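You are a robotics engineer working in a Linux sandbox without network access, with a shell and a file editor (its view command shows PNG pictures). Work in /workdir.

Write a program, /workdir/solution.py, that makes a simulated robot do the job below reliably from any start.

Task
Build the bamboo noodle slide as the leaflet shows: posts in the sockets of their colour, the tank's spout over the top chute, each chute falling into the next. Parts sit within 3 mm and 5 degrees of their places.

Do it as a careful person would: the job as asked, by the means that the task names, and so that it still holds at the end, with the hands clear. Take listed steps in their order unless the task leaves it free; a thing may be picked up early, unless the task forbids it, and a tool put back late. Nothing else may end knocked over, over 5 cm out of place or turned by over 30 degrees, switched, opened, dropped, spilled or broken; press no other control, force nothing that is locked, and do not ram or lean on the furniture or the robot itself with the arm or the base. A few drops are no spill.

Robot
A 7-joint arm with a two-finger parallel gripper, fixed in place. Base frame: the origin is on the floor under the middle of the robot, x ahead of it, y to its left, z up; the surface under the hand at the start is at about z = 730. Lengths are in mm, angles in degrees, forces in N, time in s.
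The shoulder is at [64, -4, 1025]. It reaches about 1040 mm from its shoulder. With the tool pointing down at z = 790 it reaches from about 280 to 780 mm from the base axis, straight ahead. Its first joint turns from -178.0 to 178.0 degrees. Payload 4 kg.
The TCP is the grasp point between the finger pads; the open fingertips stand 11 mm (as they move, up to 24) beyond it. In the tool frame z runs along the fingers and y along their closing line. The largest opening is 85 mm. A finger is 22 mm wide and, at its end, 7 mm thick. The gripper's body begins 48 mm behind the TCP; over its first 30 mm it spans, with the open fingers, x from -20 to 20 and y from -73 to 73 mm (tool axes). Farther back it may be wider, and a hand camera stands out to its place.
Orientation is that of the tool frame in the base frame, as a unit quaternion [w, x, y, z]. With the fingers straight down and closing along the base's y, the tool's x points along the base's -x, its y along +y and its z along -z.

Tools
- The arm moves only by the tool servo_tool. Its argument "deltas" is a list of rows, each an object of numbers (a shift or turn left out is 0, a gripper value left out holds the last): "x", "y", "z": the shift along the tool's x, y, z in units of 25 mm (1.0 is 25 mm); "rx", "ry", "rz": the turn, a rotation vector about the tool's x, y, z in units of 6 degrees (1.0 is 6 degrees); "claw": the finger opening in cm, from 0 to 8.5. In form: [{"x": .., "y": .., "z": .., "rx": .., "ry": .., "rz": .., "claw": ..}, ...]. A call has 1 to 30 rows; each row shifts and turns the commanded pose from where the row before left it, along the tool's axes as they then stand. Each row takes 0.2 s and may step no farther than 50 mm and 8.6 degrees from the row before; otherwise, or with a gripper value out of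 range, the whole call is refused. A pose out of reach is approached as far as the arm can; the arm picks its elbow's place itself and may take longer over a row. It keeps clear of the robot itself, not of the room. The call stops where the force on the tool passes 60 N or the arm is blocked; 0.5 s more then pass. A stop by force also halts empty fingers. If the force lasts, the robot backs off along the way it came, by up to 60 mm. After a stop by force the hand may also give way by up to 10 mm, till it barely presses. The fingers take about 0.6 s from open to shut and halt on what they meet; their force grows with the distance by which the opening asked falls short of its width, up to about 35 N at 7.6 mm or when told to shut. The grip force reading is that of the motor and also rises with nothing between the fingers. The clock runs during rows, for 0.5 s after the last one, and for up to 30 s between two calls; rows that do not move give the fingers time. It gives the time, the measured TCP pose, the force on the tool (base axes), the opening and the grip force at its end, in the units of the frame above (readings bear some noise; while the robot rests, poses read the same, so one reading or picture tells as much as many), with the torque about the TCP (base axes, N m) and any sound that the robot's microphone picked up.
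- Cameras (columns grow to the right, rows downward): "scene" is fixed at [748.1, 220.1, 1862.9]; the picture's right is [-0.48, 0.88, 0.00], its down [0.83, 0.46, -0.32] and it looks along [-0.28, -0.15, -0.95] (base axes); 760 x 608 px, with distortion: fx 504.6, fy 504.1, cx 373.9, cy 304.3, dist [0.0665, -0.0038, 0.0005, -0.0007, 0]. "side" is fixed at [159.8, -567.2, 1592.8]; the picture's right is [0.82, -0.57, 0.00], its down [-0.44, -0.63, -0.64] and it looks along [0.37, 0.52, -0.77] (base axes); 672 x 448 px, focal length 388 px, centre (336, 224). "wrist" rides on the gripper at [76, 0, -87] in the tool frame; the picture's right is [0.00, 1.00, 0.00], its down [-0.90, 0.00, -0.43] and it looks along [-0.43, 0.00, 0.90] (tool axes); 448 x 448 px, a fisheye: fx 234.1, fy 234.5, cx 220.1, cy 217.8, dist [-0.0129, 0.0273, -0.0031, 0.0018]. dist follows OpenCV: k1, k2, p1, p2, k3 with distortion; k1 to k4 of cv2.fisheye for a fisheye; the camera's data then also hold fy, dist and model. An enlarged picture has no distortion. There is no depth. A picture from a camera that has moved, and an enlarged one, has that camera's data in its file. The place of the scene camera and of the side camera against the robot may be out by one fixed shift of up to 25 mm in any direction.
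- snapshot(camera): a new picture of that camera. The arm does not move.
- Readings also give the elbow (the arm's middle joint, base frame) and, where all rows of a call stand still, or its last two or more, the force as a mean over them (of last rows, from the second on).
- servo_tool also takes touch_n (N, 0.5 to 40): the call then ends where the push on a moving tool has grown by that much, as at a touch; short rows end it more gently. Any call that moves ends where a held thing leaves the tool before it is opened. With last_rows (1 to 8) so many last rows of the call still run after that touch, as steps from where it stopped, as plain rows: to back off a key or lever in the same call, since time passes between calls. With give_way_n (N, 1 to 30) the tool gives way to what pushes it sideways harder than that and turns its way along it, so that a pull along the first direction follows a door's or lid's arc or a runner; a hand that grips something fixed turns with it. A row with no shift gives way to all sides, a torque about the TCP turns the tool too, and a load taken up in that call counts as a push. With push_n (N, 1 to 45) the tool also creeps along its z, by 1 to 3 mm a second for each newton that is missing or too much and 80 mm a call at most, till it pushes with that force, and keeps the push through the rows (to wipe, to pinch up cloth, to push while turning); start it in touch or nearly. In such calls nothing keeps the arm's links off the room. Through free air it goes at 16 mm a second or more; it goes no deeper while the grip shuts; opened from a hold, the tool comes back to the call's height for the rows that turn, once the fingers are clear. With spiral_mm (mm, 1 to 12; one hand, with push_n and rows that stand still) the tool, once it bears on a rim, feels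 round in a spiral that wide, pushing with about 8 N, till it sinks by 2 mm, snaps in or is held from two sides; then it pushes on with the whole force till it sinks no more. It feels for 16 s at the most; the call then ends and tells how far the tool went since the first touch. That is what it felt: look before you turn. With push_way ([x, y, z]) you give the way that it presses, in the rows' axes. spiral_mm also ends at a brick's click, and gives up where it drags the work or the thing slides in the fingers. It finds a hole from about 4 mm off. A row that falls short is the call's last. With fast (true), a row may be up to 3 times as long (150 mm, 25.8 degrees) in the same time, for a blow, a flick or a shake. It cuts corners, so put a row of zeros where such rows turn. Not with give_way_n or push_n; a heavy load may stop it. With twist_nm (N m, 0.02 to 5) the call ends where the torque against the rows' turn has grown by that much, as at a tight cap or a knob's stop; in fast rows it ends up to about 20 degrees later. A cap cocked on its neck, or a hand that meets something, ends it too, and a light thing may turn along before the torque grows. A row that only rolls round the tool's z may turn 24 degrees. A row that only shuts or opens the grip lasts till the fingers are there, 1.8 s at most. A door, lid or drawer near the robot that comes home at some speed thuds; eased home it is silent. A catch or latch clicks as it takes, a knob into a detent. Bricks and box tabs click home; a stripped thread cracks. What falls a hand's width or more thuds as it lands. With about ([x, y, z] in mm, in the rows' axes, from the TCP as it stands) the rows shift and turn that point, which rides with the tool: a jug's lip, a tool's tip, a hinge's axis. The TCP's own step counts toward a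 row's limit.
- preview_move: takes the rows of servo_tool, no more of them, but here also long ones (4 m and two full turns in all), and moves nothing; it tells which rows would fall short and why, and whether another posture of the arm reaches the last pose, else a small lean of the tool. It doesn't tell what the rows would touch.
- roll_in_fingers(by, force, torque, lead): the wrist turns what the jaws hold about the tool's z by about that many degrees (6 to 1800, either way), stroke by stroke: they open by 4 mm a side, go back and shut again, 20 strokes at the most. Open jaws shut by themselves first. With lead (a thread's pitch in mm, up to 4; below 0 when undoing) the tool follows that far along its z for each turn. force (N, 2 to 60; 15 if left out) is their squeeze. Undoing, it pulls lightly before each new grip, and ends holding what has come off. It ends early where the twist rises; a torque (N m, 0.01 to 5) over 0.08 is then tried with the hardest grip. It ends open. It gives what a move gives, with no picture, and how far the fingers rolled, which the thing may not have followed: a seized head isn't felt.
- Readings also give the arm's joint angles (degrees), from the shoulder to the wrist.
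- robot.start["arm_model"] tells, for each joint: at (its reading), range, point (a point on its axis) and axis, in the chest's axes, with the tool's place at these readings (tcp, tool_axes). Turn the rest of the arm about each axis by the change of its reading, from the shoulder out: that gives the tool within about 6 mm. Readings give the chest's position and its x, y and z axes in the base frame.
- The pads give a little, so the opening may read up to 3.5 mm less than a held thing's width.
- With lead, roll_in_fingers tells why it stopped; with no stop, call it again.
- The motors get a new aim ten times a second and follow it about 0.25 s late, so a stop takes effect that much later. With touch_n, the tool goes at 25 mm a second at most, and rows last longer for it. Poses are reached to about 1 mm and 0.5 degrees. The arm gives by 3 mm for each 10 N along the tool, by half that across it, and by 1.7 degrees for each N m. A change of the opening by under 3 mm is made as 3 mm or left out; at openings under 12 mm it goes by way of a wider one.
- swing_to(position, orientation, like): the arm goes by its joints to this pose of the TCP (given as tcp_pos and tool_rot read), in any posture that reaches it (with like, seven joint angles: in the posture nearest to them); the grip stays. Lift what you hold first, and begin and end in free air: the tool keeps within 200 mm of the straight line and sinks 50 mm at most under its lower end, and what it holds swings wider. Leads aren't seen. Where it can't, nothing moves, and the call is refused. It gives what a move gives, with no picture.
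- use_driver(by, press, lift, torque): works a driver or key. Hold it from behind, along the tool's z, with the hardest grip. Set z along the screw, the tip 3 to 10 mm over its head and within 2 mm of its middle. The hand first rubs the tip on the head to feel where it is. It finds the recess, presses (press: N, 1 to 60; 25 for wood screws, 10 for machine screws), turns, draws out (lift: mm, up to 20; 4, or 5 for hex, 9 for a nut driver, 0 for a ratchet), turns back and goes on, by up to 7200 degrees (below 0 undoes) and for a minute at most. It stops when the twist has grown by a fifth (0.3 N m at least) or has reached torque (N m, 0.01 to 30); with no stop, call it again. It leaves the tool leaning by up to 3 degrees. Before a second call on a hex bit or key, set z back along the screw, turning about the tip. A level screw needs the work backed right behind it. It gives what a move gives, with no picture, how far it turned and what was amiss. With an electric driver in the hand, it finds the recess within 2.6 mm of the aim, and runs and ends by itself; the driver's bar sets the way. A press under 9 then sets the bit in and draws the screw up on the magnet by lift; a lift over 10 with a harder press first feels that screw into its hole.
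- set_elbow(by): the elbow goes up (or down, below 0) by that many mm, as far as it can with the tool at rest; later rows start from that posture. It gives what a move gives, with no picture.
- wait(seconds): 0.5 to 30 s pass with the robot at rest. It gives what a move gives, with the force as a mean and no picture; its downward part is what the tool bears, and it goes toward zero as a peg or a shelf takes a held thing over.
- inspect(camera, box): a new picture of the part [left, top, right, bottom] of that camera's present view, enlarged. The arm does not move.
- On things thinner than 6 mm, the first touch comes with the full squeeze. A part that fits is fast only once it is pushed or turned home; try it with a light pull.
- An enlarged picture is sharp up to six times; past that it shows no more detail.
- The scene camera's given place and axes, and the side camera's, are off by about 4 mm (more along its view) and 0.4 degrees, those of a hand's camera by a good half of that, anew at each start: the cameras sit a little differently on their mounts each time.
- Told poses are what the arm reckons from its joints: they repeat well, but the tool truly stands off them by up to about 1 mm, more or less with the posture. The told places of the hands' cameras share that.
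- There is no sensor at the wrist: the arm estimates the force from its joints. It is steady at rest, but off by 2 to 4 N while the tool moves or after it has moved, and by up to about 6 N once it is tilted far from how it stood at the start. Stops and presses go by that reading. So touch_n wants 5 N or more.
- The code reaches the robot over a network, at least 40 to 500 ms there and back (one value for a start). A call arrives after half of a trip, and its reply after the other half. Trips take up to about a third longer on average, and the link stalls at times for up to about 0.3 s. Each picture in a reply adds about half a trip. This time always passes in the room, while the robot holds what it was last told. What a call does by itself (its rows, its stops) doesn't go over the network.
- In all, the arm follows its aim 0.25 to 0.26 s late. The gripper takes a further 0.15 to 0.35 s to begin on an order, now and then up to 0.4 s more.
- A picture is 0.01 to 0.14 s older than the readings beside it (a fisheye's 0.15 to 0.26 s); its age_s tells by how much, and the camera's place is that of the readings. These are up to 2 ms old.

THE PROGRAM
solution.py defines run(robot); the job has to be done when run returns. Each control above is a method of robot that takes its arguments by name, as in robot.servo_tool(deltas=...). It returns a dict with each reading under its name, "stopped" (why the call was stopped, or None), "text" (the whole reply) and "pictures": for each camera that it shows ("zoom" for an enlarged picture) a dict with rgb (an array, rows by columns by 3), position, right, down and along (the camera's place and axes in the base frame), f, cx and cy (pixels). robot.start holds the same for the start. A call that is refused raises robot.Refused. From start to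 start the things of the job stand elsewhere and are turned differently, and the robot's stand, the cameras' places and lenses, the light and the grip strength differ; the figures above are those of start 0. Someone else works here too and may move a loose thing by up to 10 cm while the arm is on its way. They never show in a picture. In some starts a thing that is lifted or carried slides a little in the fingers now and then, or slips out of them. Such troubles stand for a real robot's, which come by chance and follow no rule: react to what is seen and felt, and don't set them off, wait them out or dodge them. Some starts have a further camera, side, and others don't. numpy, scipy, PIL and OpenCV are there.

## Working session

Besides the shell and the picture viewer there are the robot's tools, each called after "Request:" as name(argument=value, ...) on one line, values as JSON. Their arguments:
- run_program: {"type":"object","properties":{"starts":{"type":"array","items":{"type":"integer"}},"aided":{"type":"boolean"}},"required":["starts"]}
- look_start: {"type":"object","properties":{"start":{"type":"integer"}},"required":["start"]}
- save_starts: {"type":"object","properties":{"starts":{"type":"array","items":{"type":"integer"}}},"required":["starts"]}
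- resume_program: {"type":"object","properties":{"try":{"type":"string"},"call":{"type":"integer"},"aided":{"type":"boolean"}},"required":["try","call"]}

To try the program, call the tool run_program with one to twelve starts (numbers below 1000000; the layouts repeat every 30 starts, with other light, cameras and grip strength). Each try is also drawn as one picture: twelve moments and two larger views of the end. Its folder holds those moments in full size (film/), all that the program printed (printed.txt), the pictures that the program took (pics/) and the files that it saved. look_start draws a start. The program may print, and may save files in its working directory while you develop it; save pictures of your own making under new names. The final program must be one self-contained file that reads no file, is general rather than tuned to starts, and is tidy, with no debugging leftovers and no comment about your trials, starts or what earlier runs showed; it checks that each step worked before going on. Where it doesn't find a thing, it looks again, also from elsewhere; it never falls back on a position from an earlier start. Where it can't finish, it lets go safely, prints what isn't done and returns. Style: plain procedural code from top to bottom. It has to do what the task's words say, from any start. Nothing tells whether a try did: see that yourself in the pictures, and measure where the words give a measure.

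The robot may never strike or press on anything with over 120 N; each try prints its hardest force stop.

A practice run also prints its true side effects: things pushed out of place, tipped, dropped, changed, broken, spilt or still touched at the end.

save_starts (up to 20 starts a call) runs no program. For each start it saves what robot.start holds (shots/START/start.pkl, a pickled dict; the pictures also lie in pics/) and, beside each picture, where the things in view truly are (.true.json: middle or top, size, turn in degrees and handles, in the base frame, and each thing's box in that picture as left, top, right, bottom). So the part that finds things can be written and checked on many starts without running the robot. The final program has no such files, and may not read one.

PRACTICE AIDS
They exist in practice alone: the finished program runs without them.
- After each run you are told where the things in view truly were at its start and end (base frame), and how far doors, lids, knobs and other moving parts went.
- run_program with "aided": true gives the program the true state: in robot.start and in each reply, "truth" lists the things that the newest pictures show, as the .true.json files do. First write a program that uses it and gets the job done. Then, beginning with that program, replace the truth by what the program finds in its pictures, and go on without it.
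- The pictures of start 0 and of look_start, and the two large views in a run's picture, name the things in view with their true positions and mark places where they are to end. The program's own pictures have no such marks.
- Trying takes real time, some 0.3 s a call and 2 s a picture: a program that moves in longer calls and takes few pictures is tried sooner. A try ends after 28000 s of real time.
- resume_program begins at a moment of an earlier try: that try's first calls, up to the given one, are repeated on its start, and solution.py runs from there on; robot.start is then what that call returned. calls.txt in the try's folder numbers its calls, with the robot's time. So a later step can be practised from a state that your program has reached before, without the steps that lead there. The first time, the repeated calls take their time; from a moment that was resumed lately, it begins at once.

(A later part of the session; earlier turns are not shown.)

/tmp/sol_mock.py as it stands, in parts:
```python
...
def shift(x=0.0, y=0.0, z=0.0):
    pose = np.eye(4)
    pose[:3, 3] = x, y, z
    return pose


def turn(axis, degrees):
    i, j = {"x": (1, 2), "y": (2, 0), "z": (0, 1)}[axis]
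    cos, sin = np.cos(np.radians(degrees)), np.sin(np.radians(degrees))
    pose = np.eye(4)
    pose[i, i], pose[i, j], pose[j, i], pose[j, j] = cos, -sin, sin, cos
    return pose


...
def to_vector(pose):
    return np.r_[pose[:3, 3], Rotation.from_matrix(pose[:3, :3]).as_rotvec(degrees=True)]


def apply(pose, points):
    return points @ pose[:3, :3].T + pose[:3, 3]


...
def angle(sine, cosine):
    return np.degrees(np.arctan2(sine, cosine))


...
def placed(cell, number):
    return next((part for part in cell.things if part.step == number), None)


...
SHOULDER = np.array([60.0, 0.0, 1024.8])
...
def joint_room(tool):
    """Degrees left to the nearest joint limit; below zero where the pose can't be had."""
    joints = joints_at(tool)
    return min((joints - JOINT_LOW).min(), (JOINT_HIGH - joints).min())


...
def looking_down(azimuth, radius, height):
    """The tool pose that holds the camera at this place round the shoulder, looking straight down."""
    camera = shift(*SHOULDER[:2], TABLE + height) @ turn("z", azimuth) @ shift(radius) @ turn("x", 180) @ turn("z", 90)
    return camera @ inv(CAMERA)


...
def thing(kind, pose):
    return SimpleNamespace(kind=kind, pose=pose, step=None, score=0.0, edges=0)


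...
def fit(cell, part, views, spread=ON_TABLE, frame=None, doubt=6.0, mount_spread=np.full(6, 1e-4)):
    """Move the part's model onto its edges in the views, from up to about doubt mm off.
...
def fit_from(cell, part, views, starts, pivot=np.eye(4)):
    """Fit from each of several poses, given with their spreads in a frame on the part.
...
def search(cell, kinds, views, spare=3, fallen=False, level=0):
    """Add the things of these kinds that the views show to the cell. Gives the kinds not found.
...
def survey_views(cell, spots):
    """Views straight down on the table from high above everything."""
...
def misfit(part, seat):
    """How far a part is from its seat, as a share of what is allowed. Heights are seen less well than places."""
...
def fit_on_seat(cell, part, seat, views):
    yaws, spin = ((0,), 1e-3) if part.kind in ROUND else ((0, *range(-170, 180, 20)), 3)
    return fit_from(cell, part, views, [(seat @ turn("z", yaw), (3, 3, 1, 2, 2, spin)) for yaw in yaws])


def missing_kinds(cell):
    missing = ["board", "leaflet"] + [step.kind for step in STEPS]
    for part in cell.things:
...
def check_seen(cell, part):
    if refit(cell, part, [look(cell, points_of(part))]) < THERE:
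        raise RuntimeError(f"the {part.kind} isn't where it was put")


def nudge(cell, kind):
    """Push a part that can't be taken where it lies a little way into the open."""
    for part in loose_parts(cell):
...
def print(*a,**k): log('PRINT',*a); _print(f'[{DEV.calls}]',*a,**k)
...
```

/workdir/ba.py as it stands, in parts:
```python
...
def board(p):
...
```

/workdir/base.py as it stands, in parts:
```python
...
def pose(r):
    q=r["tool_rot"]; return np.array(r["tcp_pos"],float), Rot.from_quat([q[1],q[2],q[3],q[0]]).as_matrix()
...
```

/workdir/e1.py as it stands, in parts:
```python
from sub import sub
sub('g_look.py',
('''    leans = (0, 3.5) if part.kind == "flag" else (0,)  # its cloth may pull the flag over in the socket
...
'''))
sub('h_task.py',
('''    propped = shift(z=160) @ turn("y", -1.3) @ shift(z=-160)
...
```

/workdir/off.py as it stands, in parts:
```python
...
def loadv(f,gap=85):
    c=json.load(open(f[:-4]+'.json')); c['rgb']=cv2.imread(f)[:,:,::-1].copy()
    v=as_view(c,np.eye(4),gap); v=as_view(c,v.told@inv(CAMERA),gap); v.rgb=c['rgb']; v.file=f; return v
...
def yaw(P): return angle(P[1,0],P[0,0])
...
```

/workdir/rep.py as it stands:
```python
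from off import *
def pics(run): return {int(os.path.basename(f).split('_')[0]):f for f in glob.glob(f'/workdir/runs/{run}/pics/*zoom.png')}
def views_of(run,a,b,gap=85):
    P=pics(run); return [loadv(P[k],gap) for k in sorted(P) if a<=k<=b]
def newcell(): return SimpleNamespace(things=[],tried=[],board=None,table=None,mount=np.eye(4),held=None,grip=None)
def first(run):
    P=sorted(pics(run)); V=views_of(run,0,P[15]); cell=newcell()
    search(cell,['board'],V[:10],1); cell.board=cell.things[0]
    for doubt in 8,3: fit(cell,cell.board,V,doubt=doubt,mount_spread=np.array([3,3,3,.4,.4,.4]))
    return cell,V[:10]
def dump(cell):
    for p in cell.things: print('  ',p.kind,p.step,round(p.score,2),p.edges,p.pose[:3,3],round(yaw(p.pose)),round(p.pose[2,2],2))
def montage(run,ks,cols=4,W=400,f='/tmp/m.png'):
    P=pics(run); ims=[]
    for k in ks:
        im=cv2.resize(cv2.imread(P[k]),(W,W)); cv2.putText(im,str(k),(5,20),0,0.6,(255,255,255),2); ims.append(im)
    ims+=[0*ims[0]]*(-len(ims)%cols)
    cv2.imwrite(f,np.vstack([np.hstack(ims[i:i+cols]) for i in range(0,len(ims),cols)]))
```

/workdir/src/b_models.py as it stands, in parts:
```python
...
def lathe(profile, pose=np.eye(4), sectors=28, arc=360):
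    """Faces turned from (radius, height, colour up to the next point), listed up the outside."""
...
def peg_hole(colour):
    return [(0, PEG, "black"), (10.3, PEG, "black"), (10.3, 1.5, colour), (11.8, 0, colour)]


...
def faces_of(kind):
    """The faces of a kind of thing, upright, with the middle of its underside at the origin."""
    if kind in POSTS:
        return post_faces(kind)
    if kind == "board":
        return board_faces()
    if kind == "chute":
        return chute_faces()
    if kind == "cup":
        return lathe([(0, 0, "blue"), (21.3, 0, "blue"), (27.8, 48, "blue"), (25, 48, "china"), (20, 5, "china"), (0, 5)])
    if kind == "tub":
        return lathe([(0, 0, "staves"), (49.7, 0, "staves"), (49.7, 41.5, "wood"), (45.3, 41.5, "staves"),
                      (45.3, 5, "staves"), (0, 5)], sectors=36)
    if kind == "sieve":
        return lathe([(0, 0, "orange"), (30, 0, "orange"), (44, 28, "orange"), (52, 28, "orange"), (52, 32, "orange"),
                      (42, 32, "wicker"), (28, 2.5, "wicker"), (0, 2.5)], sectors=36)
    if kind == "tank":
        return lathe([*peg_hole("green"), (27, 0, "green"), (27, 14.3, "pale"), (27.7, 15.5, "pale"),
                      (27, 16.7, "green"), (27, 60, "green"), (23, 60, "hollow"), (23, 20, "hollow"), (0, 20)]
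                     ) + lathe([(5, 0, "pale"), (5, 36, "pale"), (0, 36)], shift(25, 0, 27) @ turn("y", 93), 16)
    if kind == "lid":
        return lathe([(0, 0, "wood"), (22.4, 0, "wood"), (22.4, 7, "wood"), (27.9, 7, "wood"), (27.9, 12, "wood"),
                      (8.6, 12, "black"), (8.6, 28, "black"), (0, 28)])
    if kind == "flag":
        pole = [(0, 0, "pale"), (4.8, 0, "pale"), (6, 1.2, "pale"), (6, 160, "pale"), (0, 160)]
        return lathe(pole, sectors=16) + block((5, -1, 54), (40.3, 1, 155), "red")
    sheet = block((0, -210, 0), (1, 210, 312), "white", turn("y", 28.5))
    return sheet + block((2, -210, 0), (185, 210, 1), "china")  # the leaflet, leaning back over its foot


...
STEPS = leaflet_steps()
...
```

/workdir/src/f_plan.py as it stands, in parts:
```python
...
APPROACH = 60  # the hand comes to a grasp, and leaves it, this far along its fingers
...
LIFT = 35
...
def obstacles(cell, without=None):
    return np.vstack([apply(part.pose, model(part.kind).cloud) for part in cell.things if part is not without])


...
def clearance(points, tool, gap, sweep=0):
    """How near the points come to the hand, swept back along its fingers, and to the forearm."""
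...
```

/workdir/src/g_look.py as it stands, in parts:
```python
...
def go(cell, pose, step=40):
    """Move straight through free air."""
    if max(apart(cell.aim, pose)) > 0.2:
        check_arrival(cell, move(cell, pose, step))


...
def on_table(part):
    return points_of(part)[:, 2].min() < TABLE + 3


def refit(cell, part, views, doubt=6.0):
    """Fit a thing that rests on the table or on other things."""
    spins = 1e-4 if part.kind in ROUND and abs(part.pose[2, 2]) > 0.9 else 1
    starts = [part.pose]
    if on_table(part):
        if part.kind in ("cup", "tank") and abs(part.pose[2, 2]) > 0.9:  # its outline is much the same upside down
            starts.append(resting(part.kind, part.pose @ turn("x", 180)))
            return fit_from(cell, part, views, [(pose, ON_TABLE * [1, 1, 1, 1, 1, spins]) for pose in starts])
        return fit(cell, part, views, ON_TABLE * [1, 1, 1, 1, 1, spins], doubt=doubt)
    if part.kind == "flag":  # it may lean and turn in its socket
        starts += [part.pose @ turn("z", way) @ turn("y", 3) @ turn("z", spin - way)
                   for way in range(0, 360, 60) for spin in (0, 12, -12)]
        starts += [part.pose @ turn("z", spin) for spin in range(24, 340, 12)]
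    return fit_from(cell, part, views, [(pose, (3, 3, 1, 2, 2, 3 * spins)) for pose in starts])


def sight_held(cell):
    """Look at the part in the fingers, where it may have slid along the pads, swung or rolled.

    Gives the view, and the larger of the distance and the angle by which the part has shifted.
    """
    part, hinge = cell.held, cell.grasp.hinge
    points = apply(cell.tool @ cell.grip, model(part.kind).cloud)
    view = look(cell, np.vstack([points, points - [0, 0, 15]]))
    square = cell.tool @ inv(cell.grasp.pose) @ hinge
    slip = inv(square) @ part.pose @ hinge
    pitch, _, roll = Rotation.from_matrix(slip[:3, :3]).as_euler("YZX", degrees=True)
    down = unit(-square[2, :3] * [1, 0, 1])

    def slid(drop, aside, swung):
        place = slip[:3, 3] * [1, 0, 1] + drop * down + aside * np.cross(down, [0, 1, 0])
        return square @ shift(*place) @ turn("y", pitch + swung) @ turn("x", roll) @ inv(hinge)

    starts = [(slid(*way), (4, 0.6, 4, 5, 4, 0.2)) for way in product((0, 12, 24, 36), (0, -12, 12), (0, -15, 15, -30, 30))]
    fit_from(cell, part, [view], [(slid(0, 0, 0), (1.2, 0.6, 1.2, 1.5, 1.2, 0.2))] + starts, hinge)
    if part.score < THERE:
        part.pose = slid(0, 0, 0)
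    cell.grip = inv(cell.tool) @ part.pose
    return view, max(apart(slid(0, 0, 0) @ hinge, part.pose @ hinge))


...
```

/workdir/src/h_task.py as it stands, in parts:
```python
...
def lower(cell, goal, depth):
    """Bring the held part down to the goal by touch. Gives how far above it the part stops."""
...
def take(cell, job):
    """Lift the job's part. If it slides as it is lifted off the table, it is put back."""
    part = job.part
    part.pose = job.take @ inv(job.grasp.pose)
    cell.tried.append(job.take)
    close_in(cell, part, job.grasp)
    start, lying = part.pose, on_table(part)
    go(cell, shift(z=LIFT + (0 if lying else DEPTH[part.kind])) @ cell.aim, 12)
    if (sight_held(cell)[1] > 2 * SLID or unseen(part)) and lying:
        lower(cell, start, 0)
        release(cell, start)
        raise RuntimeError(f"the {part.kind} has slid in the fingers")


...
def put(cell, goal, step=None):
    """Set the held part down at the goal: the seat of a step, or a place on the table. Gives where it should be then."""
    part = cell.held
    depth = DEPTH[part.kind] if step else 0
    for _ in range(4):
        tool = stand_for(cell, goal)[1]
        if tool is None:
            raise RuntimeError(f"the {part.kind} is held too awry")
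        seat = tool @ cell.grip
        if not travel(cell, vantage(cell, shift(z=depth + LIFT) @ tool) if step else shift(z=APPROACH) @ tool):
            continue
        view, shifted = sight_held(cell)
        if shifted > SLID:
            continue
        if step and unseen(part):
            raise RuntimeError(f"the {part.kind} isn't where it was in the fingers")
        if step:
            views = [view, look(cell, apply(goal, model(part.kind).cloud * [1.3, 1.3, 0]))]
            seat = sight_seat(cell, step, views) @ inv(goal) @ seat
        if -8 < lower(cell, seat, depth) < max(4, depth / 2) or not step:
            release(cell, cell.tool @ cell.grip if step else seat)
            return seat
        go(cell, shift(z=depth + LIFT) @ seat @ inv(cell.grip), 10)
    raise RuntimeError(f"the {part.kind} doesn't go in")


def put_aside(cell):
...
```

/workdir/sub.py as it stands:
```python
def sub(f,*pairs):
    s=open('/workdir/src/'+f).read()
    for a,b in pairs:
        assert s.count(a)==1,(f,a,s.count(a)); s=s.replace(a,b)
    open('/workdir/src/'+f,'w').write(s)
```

View /tmp/a.png

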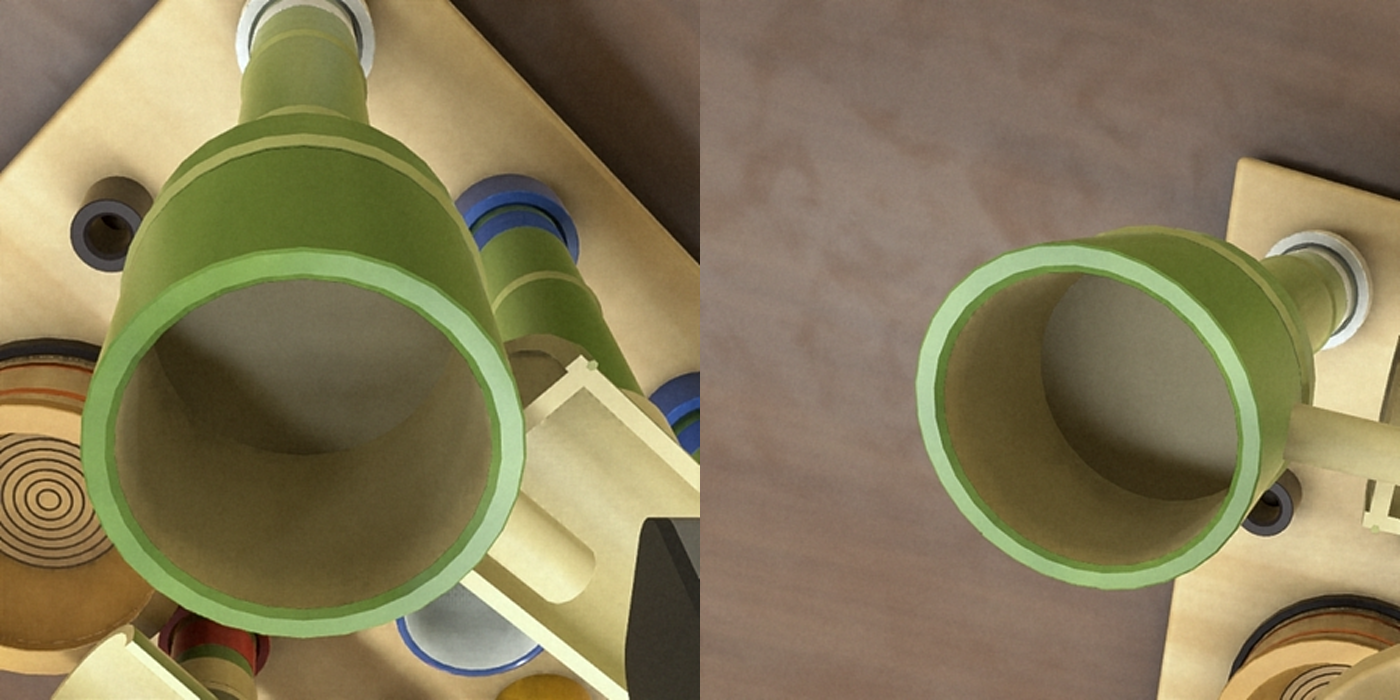

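```bash
cd /workdir; cp -r src src_028; python - <<'E'
from sub import sub
sub('g_look.py',('''    fit_from(cell, part, [view], [(slid(0, 0, 0), (1.2''','''    if part.kind == "flag" and part.pose[2, 2] > 0.5:  # seen against the room, other edges may pass for its thin pole
        starts = []
    fit_from(cell, part, [view], [(slid(0, 0, 0), (1.2'''))
sub('h_task.py',('''        go(cell, shift(z=depth + LIFT) @ seat @ inv(cell.grip), 10)
''','''        go(cell, shift(z=depth + LIFT) @ seat @ inv(cell.grip), 10)
        if part.kind == "flag":  # the rim may have pushed it round in the fingers unseen, so it needs a new grip
            break
'''),
('''    start, lying = part.pose, on_table(part)
''','''    start, lying, grip = part.pose, on_table(part), cell.grip
'''),
('''        lower(cell, start, 0)
''','''        if clearance(obstacles(cell, part), start @ inv(cell.grip), cell.gap, APPROACH) < 2:
            cell.grip = grip  # there is no room to right it, so the hand goes back the way it came
        lower(cell, start, 0)
'''))
sub('b_models.py',('''    if kind == "tank":
        return lathe([*peg_hole("green"), (27, 0, "green"), (27, 14.3, "pale"), (27.7, 15.5, "pale"),
                      (27, 16.7, "green"), (27, 60, "green"), (23, 60, "hollow"), (23, 20, "hollow"), (0, 20)]
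                     ) + lathe([(5, 0, "pale"), (5, 36, "pale"), (0, 36)], shift(25, 0, 27) @ turn("y", 93), 16)
''','''    if kind == "drum":
        return lathe([*peg_hole("green"), (27, 0, "green"), (27, 14.3, "pale"), (27.7, 15.5, "pale"),
                      (27, 16.7, "green"), (27, 60, "green"), (23, 60, "hollow"), (23, 20, "hollow"), (0, 20)])
    if kind == "spout":
        return lathe([(5, 0, "pale"), (5, 36, "pale"), (0, 36)], shift(25, 0, 27) @ turn("y", 93), 16)
    if kind == "tank":
        return faces_of("drum") + faces_of("spout")
'''))
E
cat > t_m7.py <<'E'
from rep import *
D={'028':{120:(431,52,-92,0),151:(468,180,-90,0),182:(468,130,-90,0),213:(468,180,-90,0),244:(496,94,-92,0),275:(558,106,-89,1),306:(485,-45,-86,0),337:(525,25,176,1),368:(551,80,-91,0),399:(518,180,-90,0),430:(468,80,-90,0),461:(596,33,88,-1)},
'029':{492:(512,89,-89,10),523:(468,30,-90,1),554:(468,130,-90,0),616:(523,94,-88,0),678:(482,178,-92,0),709:(548,99,-94,1)}}
L=[(r,s,b) for r in D for s,b in D[r].items()][int(sys.argv[1])::2]
for r,s,b in L:
    run=f'{r}_start{s}'; PP=pics(run); P=sorted(PP); V=views_of(run,0,P[16]); cell=newcell()
    cell.board=thing('board',shift(b[0],b[1],730)@turn('z',b[2])); cell.things=[cell.board]
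    fit(cell,cell.board,V,doubt=5,mount_spread=np.array([3,3,3,.4,.4,.4]))
    for n,st in enumerate(STEPS[:-1]):
        t=thing(st.kind,cell.board.pose@st.pose); t.step=n; cell.things.append(t)
    tank=cell.things[-2]; seat=tank.pose; Vs=[loadv(PP[k]) for k in P[-11:]]
    fit(cell,tank,Vs,np.array([3,3,1,2,2,.01]),seat,5); start=tank.pose; tank.kind='drum'; out=[]
    for y in range(-18,19,6):
        sp=thing('spout',start@turn('z',y)); fit(cell,sp,Vs,np.array([.5,.5,.5,.1,.1,4]),sp.pose,3); out.append(f'{yaw(inv(seat)@sp.pose):.1f}:{sp.score:.2f}/{sp.edges}')
    print(s,b[3],' '.join(out),flush=True)
E
(OMP_NUM_THREADS=1 python t_m7.py 1 > /tmp/o1 2>&1 &); OMP_NUM_THREADS=1 python t_m7.py 0; sleep 3; cat /tmp/o1
```

```text
120 0 -19.4:0.19/41 -12.3:0.19/29 -7.6:0.19/33 0.1:0.61/35 7.0:0.20/27 13.4:0.20/35 18.6:0.12/37
182 0 -19.5:0.05/25 -13.5:0.04/23 -6.0:0.29/27 0.4:0.65/29 5.3:0.28/28 12.9:0.09/34 18.2:0.09/35
244 0 -17.1:0.04/22 -13.3:0.08/28 -4.9:0.17/23 0.3:0.51/24 2.7:0.36/29 13.6:0.11/33 16.8:0.08/35
306 0 -17.9:0.03/22 -12.4:0.02/24 -6.4:0.19/23 -0.1:0.57/24 1.6:0.38/23 12.9:0.07/34 20.3:0.06/38
368 0 -19.8:0.15/18 -12.0:0.00/0 -6.0:0.00/0 0.0:0.00/0 6.0:0.00/0 12.0:0.00/0 18.0:0.00/0
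430 0 -18.2:0.02/14 -12.5:0.03/15 -1.5:0.51/17 -0.4:0.52/16 4.1:0.31/17 14.0:0.14/31 17.3:0.15/40
492 10 -18.2:0.09/28 -14.2:0.09/27 -5.6:0.02/25 -1.4:0.13/25 10.8:0.45/31 11.1:0.45/31 17.5:0.10/33
554 0 -18.3:0.11/30 -12.8:0.07/23 -1.4:0.49/29 -0.2:0.63/27 3.7:0.32/31 14.2:0.08/33 17.9:0.09/35
678 0 -17.4:0.11/39 -13.0:0.14/36 -3.5:0.32/33 -0.0:0.60/35 2.8:0.38/31 13.1:0.12/23 18.6:0.08/21
151 0 -18.6:0.07/42 -11.6:0.17/40 -4.7:0.34/37 0.5:0.60/39 5.3:0.27/39 12.8:0.12/34 19.0:0.08/31
213 0 -16.8:0.11/42 -10.9:0.18/38 -5.4:0.30/38 -0.4:0.64/37 4.0:0.31/38 11.9:0.10/34 18.0:0.07/31
275 1 -17.5:0.18/20 -12.0:0.00/10 -5.9:0.16/16 0.1:0.34/12 4.6:0.12/9 12.1:0.09/8 18.1:0.07/9
337 1 -17.5:0.21/24 -13.9:0.07/21 -1.5:0.37/24 -0.5:0.44/27 0.8:0.43/23 10.9:0.12/26 17.1:0.09/32
399 0 -18.2:0.06/15 -11.6:0.01/14 -3.9:0.31/17 -0.4:0.42/18 8.3:0.14/18 12.1:0.07/19 18.4:0.07/15
461 -1 -19.3:0.07/17 -11.9:0.03/23 -5.9:0.19/26 -0.0:0.59/25 4.1:0.27/24 11.5:0.06/27 19.6:0.14/25
523 1 -15.4:0.16/30 -12.5:0.12/29 -5.9:0.08/24 1.2:0.48/21 2.4:0.42/21 11.5:0.16/26 17.5:0.09/29
616 0 -17.8:0.08/28 -14.3:0.08/28 -2.2:0.32/29 -0.2:0.56/33 2.3:0.25/30 12.6:0.12/30 16.8:0.09/29
709 1 -17.5:0.08/29 -9.7:0.14/8 -8.2:0.19/7 -0.0:0.00/0 6.0:0.00/0 12.0:0.00/0 18.0:0.00/0
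```

```bash
cd /workdir; python - <<'E'
from sub import sub
sub('g_look.py',('''def refit(cell, part, views, doubt=6.0):''','''def aim_spout(cell, tank, views):
    """Turn the tank's pose to where its spout is clearly seen, which weighs little in a fit of the whole."""
    spouts = [thing("spout", tank.pose @ turn("z", yaw)) for yaw in (0, *range(-30, 31, 5))]
    tank.kind = "drum"
    for spout in spouts:
        fit(cell, spout, views, np.array([0.5, 0.5, 0.5, 0.1, 0.1, 4]), spout.pose, 3)
    tank.kind = "tank"
    best = max(spouts, key=lambda spout: spout.score)
    if best.score > max(0.35, spouts[0].score + 0.15):
        tank.pose = best.pose


def refit(cell, part, views, doubt=6.0):'''))
E
cat > t_m8.py <<'E'
from rep import *
D={'028':{120:(431,52,-92,0,766),151:(468,180,-90,0,646),182:(468,130,-90,0,796),213:(468,180,-90,0,680),244:(496,94,-92,0,642),275:(558,106,-89,1,642),306:(485,-45,-86,0,684),337:(525,25,176,1,894),368:(551,80,-91,0,685),399:(518,180,-90,0,737),430:(468,80,-90,0,692)},
'029':{492:(512,89,-89,10,645),523:(468,30,-90,1,744),554:(468,130,-90,0,650),616:(523,94,-88,0,640),647:(526,-17,-91,0,655),678:(482,178,-92,0,692),709:(548,99,-94,1,640)}}
L=[(r,s,b) for r in D for s,b in D[r].items()][int(sys.argv[1])::2]
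for r,s,b in L:
    run=f'{r}_start{s}'; PP=pics(run); P=sorted(PP); V=views_of(run,0,P[16]); cell=newcell()
    cell.board=thing('board',shift(b[0],b[1],730)@turn('z',b[2])); cell.things=[cell.board]
    fit(cell,cell.board,V,doubt=5,mount_spread=np.array([3,3,3,.4,.4,.4]))
    for n,st in enumerate(STEPS[:-2]):
        t=thing(st.kind,cell.board.pose@st.pose); t.step=n; cell.things.append(t)
    tank=cell.things[-1]; seat=tank.pose; i=P.index(b[4]); out=[]
    for name,ks,gap in ('rel',[P[i]],67),('wide',[P[i+5]],18),('seat',[P[i+7]],18),('both',[P[i+5],P[i+7]],18):
        Vs=[loadv(PP[k],gap) for k in ks]; res=[]
        for y in 0,10,-10:
            tank.pose=seat@turn('z',y); fit(cell,tank,Vs,np.array([3,3,1,2,2,.01]),tank.pose,5); aim_spout(cell,tank,Vs); res.append(round(yaw(inv(seat)@tank.pose)))
        out.append(f'{name} {res}')
    print(s,b[3],'  '.join(out),flush=True)
E
(OMP_NUM_THREADS=1 timeout 110 python t_m8.py 1 > /tmp/o1 2>&1 &); OMP_NUM_THREADS=1 timeout 110 python t_m8.py 0; sleep 3; cat /tmp/o1
```

```text
120 0 rel [0, 10, -10]  wide [0, 0, 0]  seat [0, 10, -10]  both [0, 0, 0]
182 0 rel [0, 10, -10]  wide [0, 10, -10]  seat [0, 10, -10]  both [0, 10, -10]
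244 0 rel [0, 10, -10]  wide [0, 10, -10]  seat [0, 10, -10]  both [0, 10, -10]
306 0 rel [0, 10, -10]  wide [0, 0, 0]  seat [0, 10, -10]  both [0, 10, -10]
368 0 rel [0, 10, -10]  wide [0, 0, 0]  seat [0, 10, -10]  both [0, 0, 0]
430 0 rel [0, 10, -10]  wide [0, 0, 0]  seat [0, 10, -10]  both [0, 0, 0]
523 1 rel [0, 0, 0]  wide [0, 1, 0]  seat [0, 10, -10]  both [0, 10, -10]
616 0 rel [0, 10, -10]  wide [0, 10, -10]  seat [0, 10, -10]  both [0, 10, 0]
678 0 rel [0, 10, -10]  wide [0, 10, -10]  seat [0, 10, -10]  both [0, 10, -10]
151 0 rel [0, 10, -10]  wide [0, 10, -10]  seat [0, 10, -10]  both [0, 10, -10]
213 0 rel [0, 10, -10]  wide [0, 10, -10]  seat [0, 10, -10]  both [0, 10, -10]
275 1 rel [0, 10, -10]  wide [0, 10, -10]  seat [0, 10, -10]  both [0, 0, 0]
337 1 rel [0, 10, -10]  wide [0, -1, -1]  seat [0, 0, -10]  both [0, 0, 0]
399 0 rel [0, 0, 0]  wide [0, -1, -1]  seat [0, 10, -10]  both [0, 10, 1]
492 10 rel [0, 10, -10]  wide [10, 10, 10]  seat [0, 10, -10]  both [10, 10, 10]
554 0 rel [0, 10, -10]  wide [0, 10, -10]  seat [0, 10, -10]  both [0, 10, -10]
647 0 rel [0, 10, -10]  wide [0, -1, -1]  seat [0, 10, -10]  both [0, -1, -10]
```

```bash
cd /workdir; python - <<'E'
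from sub import sub
sub('h_task.py',('''        raise RuntimeError(f"the {part.kind} isn't where it was put")
''','''        raise RuntimeError(f"the {part.kind} isn't where it was put")
    if part.kind == "tank" and not on_table(part):  # from over the board, the spout stands out against the table
        x, y, _ = apply(part.pose, np.array([50, -100, 0])) - SHOULDER
        aim_spout(cell, part, survey_views(cell, [(angle(y, x), np.clip(np.hypot(x, y), 400, 740))]))
'''))
sub('g_look.py',('''    return fit_from(cell, part, views, [(seat @ turn("z", yaw), (3, 3, 1, 2, 2, spin)) for yaw in yaws])
''','''    fit_from(cell, part, views, [(seat @ turn("z", yaw), (3, 3, 1, 2, 2, spin)) for yaw in yaws])
    if part.kind == "tank":
        aim_spout(cell, part, views)
    return part.score
'''))
E
./mk.sh hooks; cp solution.py /tmp/sol_mock.py; ./mk.sh; (OMP_NUM_THREADS=1 timeout 330 python mock.py 022_start41 > /tmp/mock.txt 2>&1 &)
cat > t_m9.py <<'E'
from rep import *
print([round(joint_room(looking_down(a,r,520))) for a in (-20,30) for r in (400,430,740)])
run='029_start647'; PP=pics(run); P=sorted(PP); V=views_of(run,0,P[16]); cell=newcell()
cell.board=thing('board',shift(524.9,-17.2,730)@turn('z',-90.9)); cell.things=[cell.board]
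fit(cell,cell.board,V,doubt=5,mount_spread=np.array([3,3,3,.4,.4,.4])); search(cell,['leaflet'],V[:11])
for n,st in enumerate(STEPS[:-1]):
    t=thing(st.kind,cell.board.pose@st.pose); t.step=n; cell.things.append(t)
white=placed(cell,10); tank,lid=cell.things[-2:]
for b in 795,832:
    Vs=views_of(run,765,b)
    for p in white,tank,lid:
        s=p.pose; fit_on_seat(cell,p,s,Vs); print(len(Vs),p.kind,round(p.score,2),p.edges,round(misfit(p,s),2),to_vector(inv(s)@p.pose)); 
        q=p.pose; print('   refit',round(refit(cell,p,Vs),2),round(misfit(p,s),2)); p.pose=s
E
OMP_NUM_THREADS=1 timeout 100 python t_m9.py
```

```text
[37, 40, 23, 37, 40, 23]
11 white 0.6 372 2.57 [ 0.35  0.79  0.06 -3.03  2.14  0.01]
   refit 0.6 2.57
11 tank 0.05 220 0.47 [ 0.51  1.15  0.06 -0.06  0.28 -2.09]
   refit 0.05 1.24
11 lid 0.09 145 1.08 [-0.08 -3.12  0.05  0.51  0.21 -0.  ]
   refit 0.11 2.01
22 white 0.59 592 2.56 [-0.71  0.25  0.93 -3.32  2.67  0.02]
   refit 0.59 2.56
22 tank 0.09 351 2.33 [ 5.9   2.61 -0.04 -0.75  0.79  0.38]
   refit 0.12 3.21
22 lid 0.06 273 0.31 [ 0.32 -0.77 -0.22  0.44 -0.11 -0.  ]
   refit 0.07 1.61
```

```bash
cd /workdir; OMP_NUM_THREADS=1 timeout 100 python t_m4.py; for i in $(seq 100); do pgrep -f "mock.py" >/dev/null || break; sleep 2; done; tail -15 /tmp/mock.txt | cut -c1-200; diff solution_028.py solution.py; awk 'length>130' solution.py | wc -l
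```

```text
029_start585 745 slip 1.0 score 0.62 47 [ 0.24  0.52 -0.93  0.4  -0.19 -0.33]
029_start585 750 slip 0.5 score 0.26 51 [-0.12  0.2  -0.51  0.3   0.03 -0.63]
029_start585 760 slip 0.6 score 0.5 51 [ 0.    0.4  -1.13  0.49 -0.03 -0.81]
029_start647 706 slip 1.4 score 0.65 46 [-0.09  0.94 -1.26  0.42  0.03 -0.37]
029_start647 711 slip 0.4 score 0.29 48 [-0.04  1.   -0.85  0.41  0.05 -0.39]
029_start647 720 slip 0.4 score 0.48 50 [-0.14  1.28 -0.96  0.65  0.05 -0.66]
[737] The noodle slide is built.
end 738 712 [('cup', 0.0), ('cup', 0.0), ('tub', 0.0), ('sieve', 0.0), ('red', 0.0), ('red', 0.0), ('chute', 0.1), ('yellow', 0.1), ('yellow', 0.1), ('chute', 0.1), ('white', 0.0), ('blue', 0.1), ('bl
155c155
<     if kind == "tank":
---
>     if kind == "drum":
157,158c157,161
<                       (27, 16.7, "green"), (27, 60, "green"), (23, 60, "hollow"), (23, 20, "hollow"), (0, 20)]
<                      ) + lathe([(5, 0, "pale"), (5, 36, "pale"), (0, 36)], shift(25, 0, 27) @ turn("y", 93), 16)
---
>                       (27, 16.7, "green"), (27, 60, "green"), (23, 60, "hollow"), (23, 20, "hollow"), (0, 20)])
>     if kind == "spout":
>         return lathe([(5, 0, "pale"), (5, 36, "pale"), (0, 36)], shift(25, 0, 27) @ turn("y", 93), 16)
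>     if kind == "tank":
>         return faces_of("drum") + faces_of("spout")
1087a1091,1102
> def aim_spout(cell, tank, views):
>     """Turn the tank's pose to where its spout is clearly seen, which weighs little in a fit of the whole."""
>     spouts = [thing("spout", tank.pose @ turn("z", yaw)) for yaw in (0, *range(-30, 31, 5))]
>     tank.kind = "drum"
>     for spout in spouts:
>         fit(cell, spout, views, np.array([0.5, 0.5, 0.5, 0.1, 0.1, 4]), spout.pose, 3)
>     tank.kind = "tank"
>     best = max(spouts, key=lambda spout: spout.score)
>     if best.score > max(0.35, spouts[0].score + 0.15):
>         tank.pose = best.pose
> 
> 
1121a1137,1138
>     if part.kind == "flag" and part.pose[2, 2] > 0.5:  # seen against the room, other edges may pass for its thin pole
>         starts = []
1213c1230,1233
<     return fit_from(cell, part, views, [(seat @ turn("z", yaw), (3, 3, 1, 2, 2, spin)) for yaw in yaws])
---
>     fit_from(cell, part, views, [(seat @ turn("z", yaw), (3, 3, 1, 2, 2, spin)) for yaw in yaws])
>     if part.kind == "tank":
>         aim_spout(cell, part, views)
>     return part.score
1360c1380
<     start, lying = part.pose, on_table(part)
---
>     start, lying, grip = part.pose, on_table(part), cell.grip
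1362a1383,1384
>         if clearance(obstacles(cell, part), start @ inv(cell.grip), cell.gap, APPROACH) < 2:
>             cell.grip = grip  # there is no room to right it, so the hand goes back the way it came
1427a1450,1451
>         if part.kind == "flag":  # the rim may have pushed it round in the fingers unseen, so it needs a new grip
>             break
1446a1471,1473
>     if part.kind == "tank" and not on_table(part):  # from over the board, the spout stands out against the table
>         x, y, _ = apply(part.pose, np.array([50, -100, 0])) - SHOULDER
>         aim_spout(cell, part, survey_views(cell, [(angle(y, x), np.clip(np.hypot(x, y), 400, 740))]))
0
```

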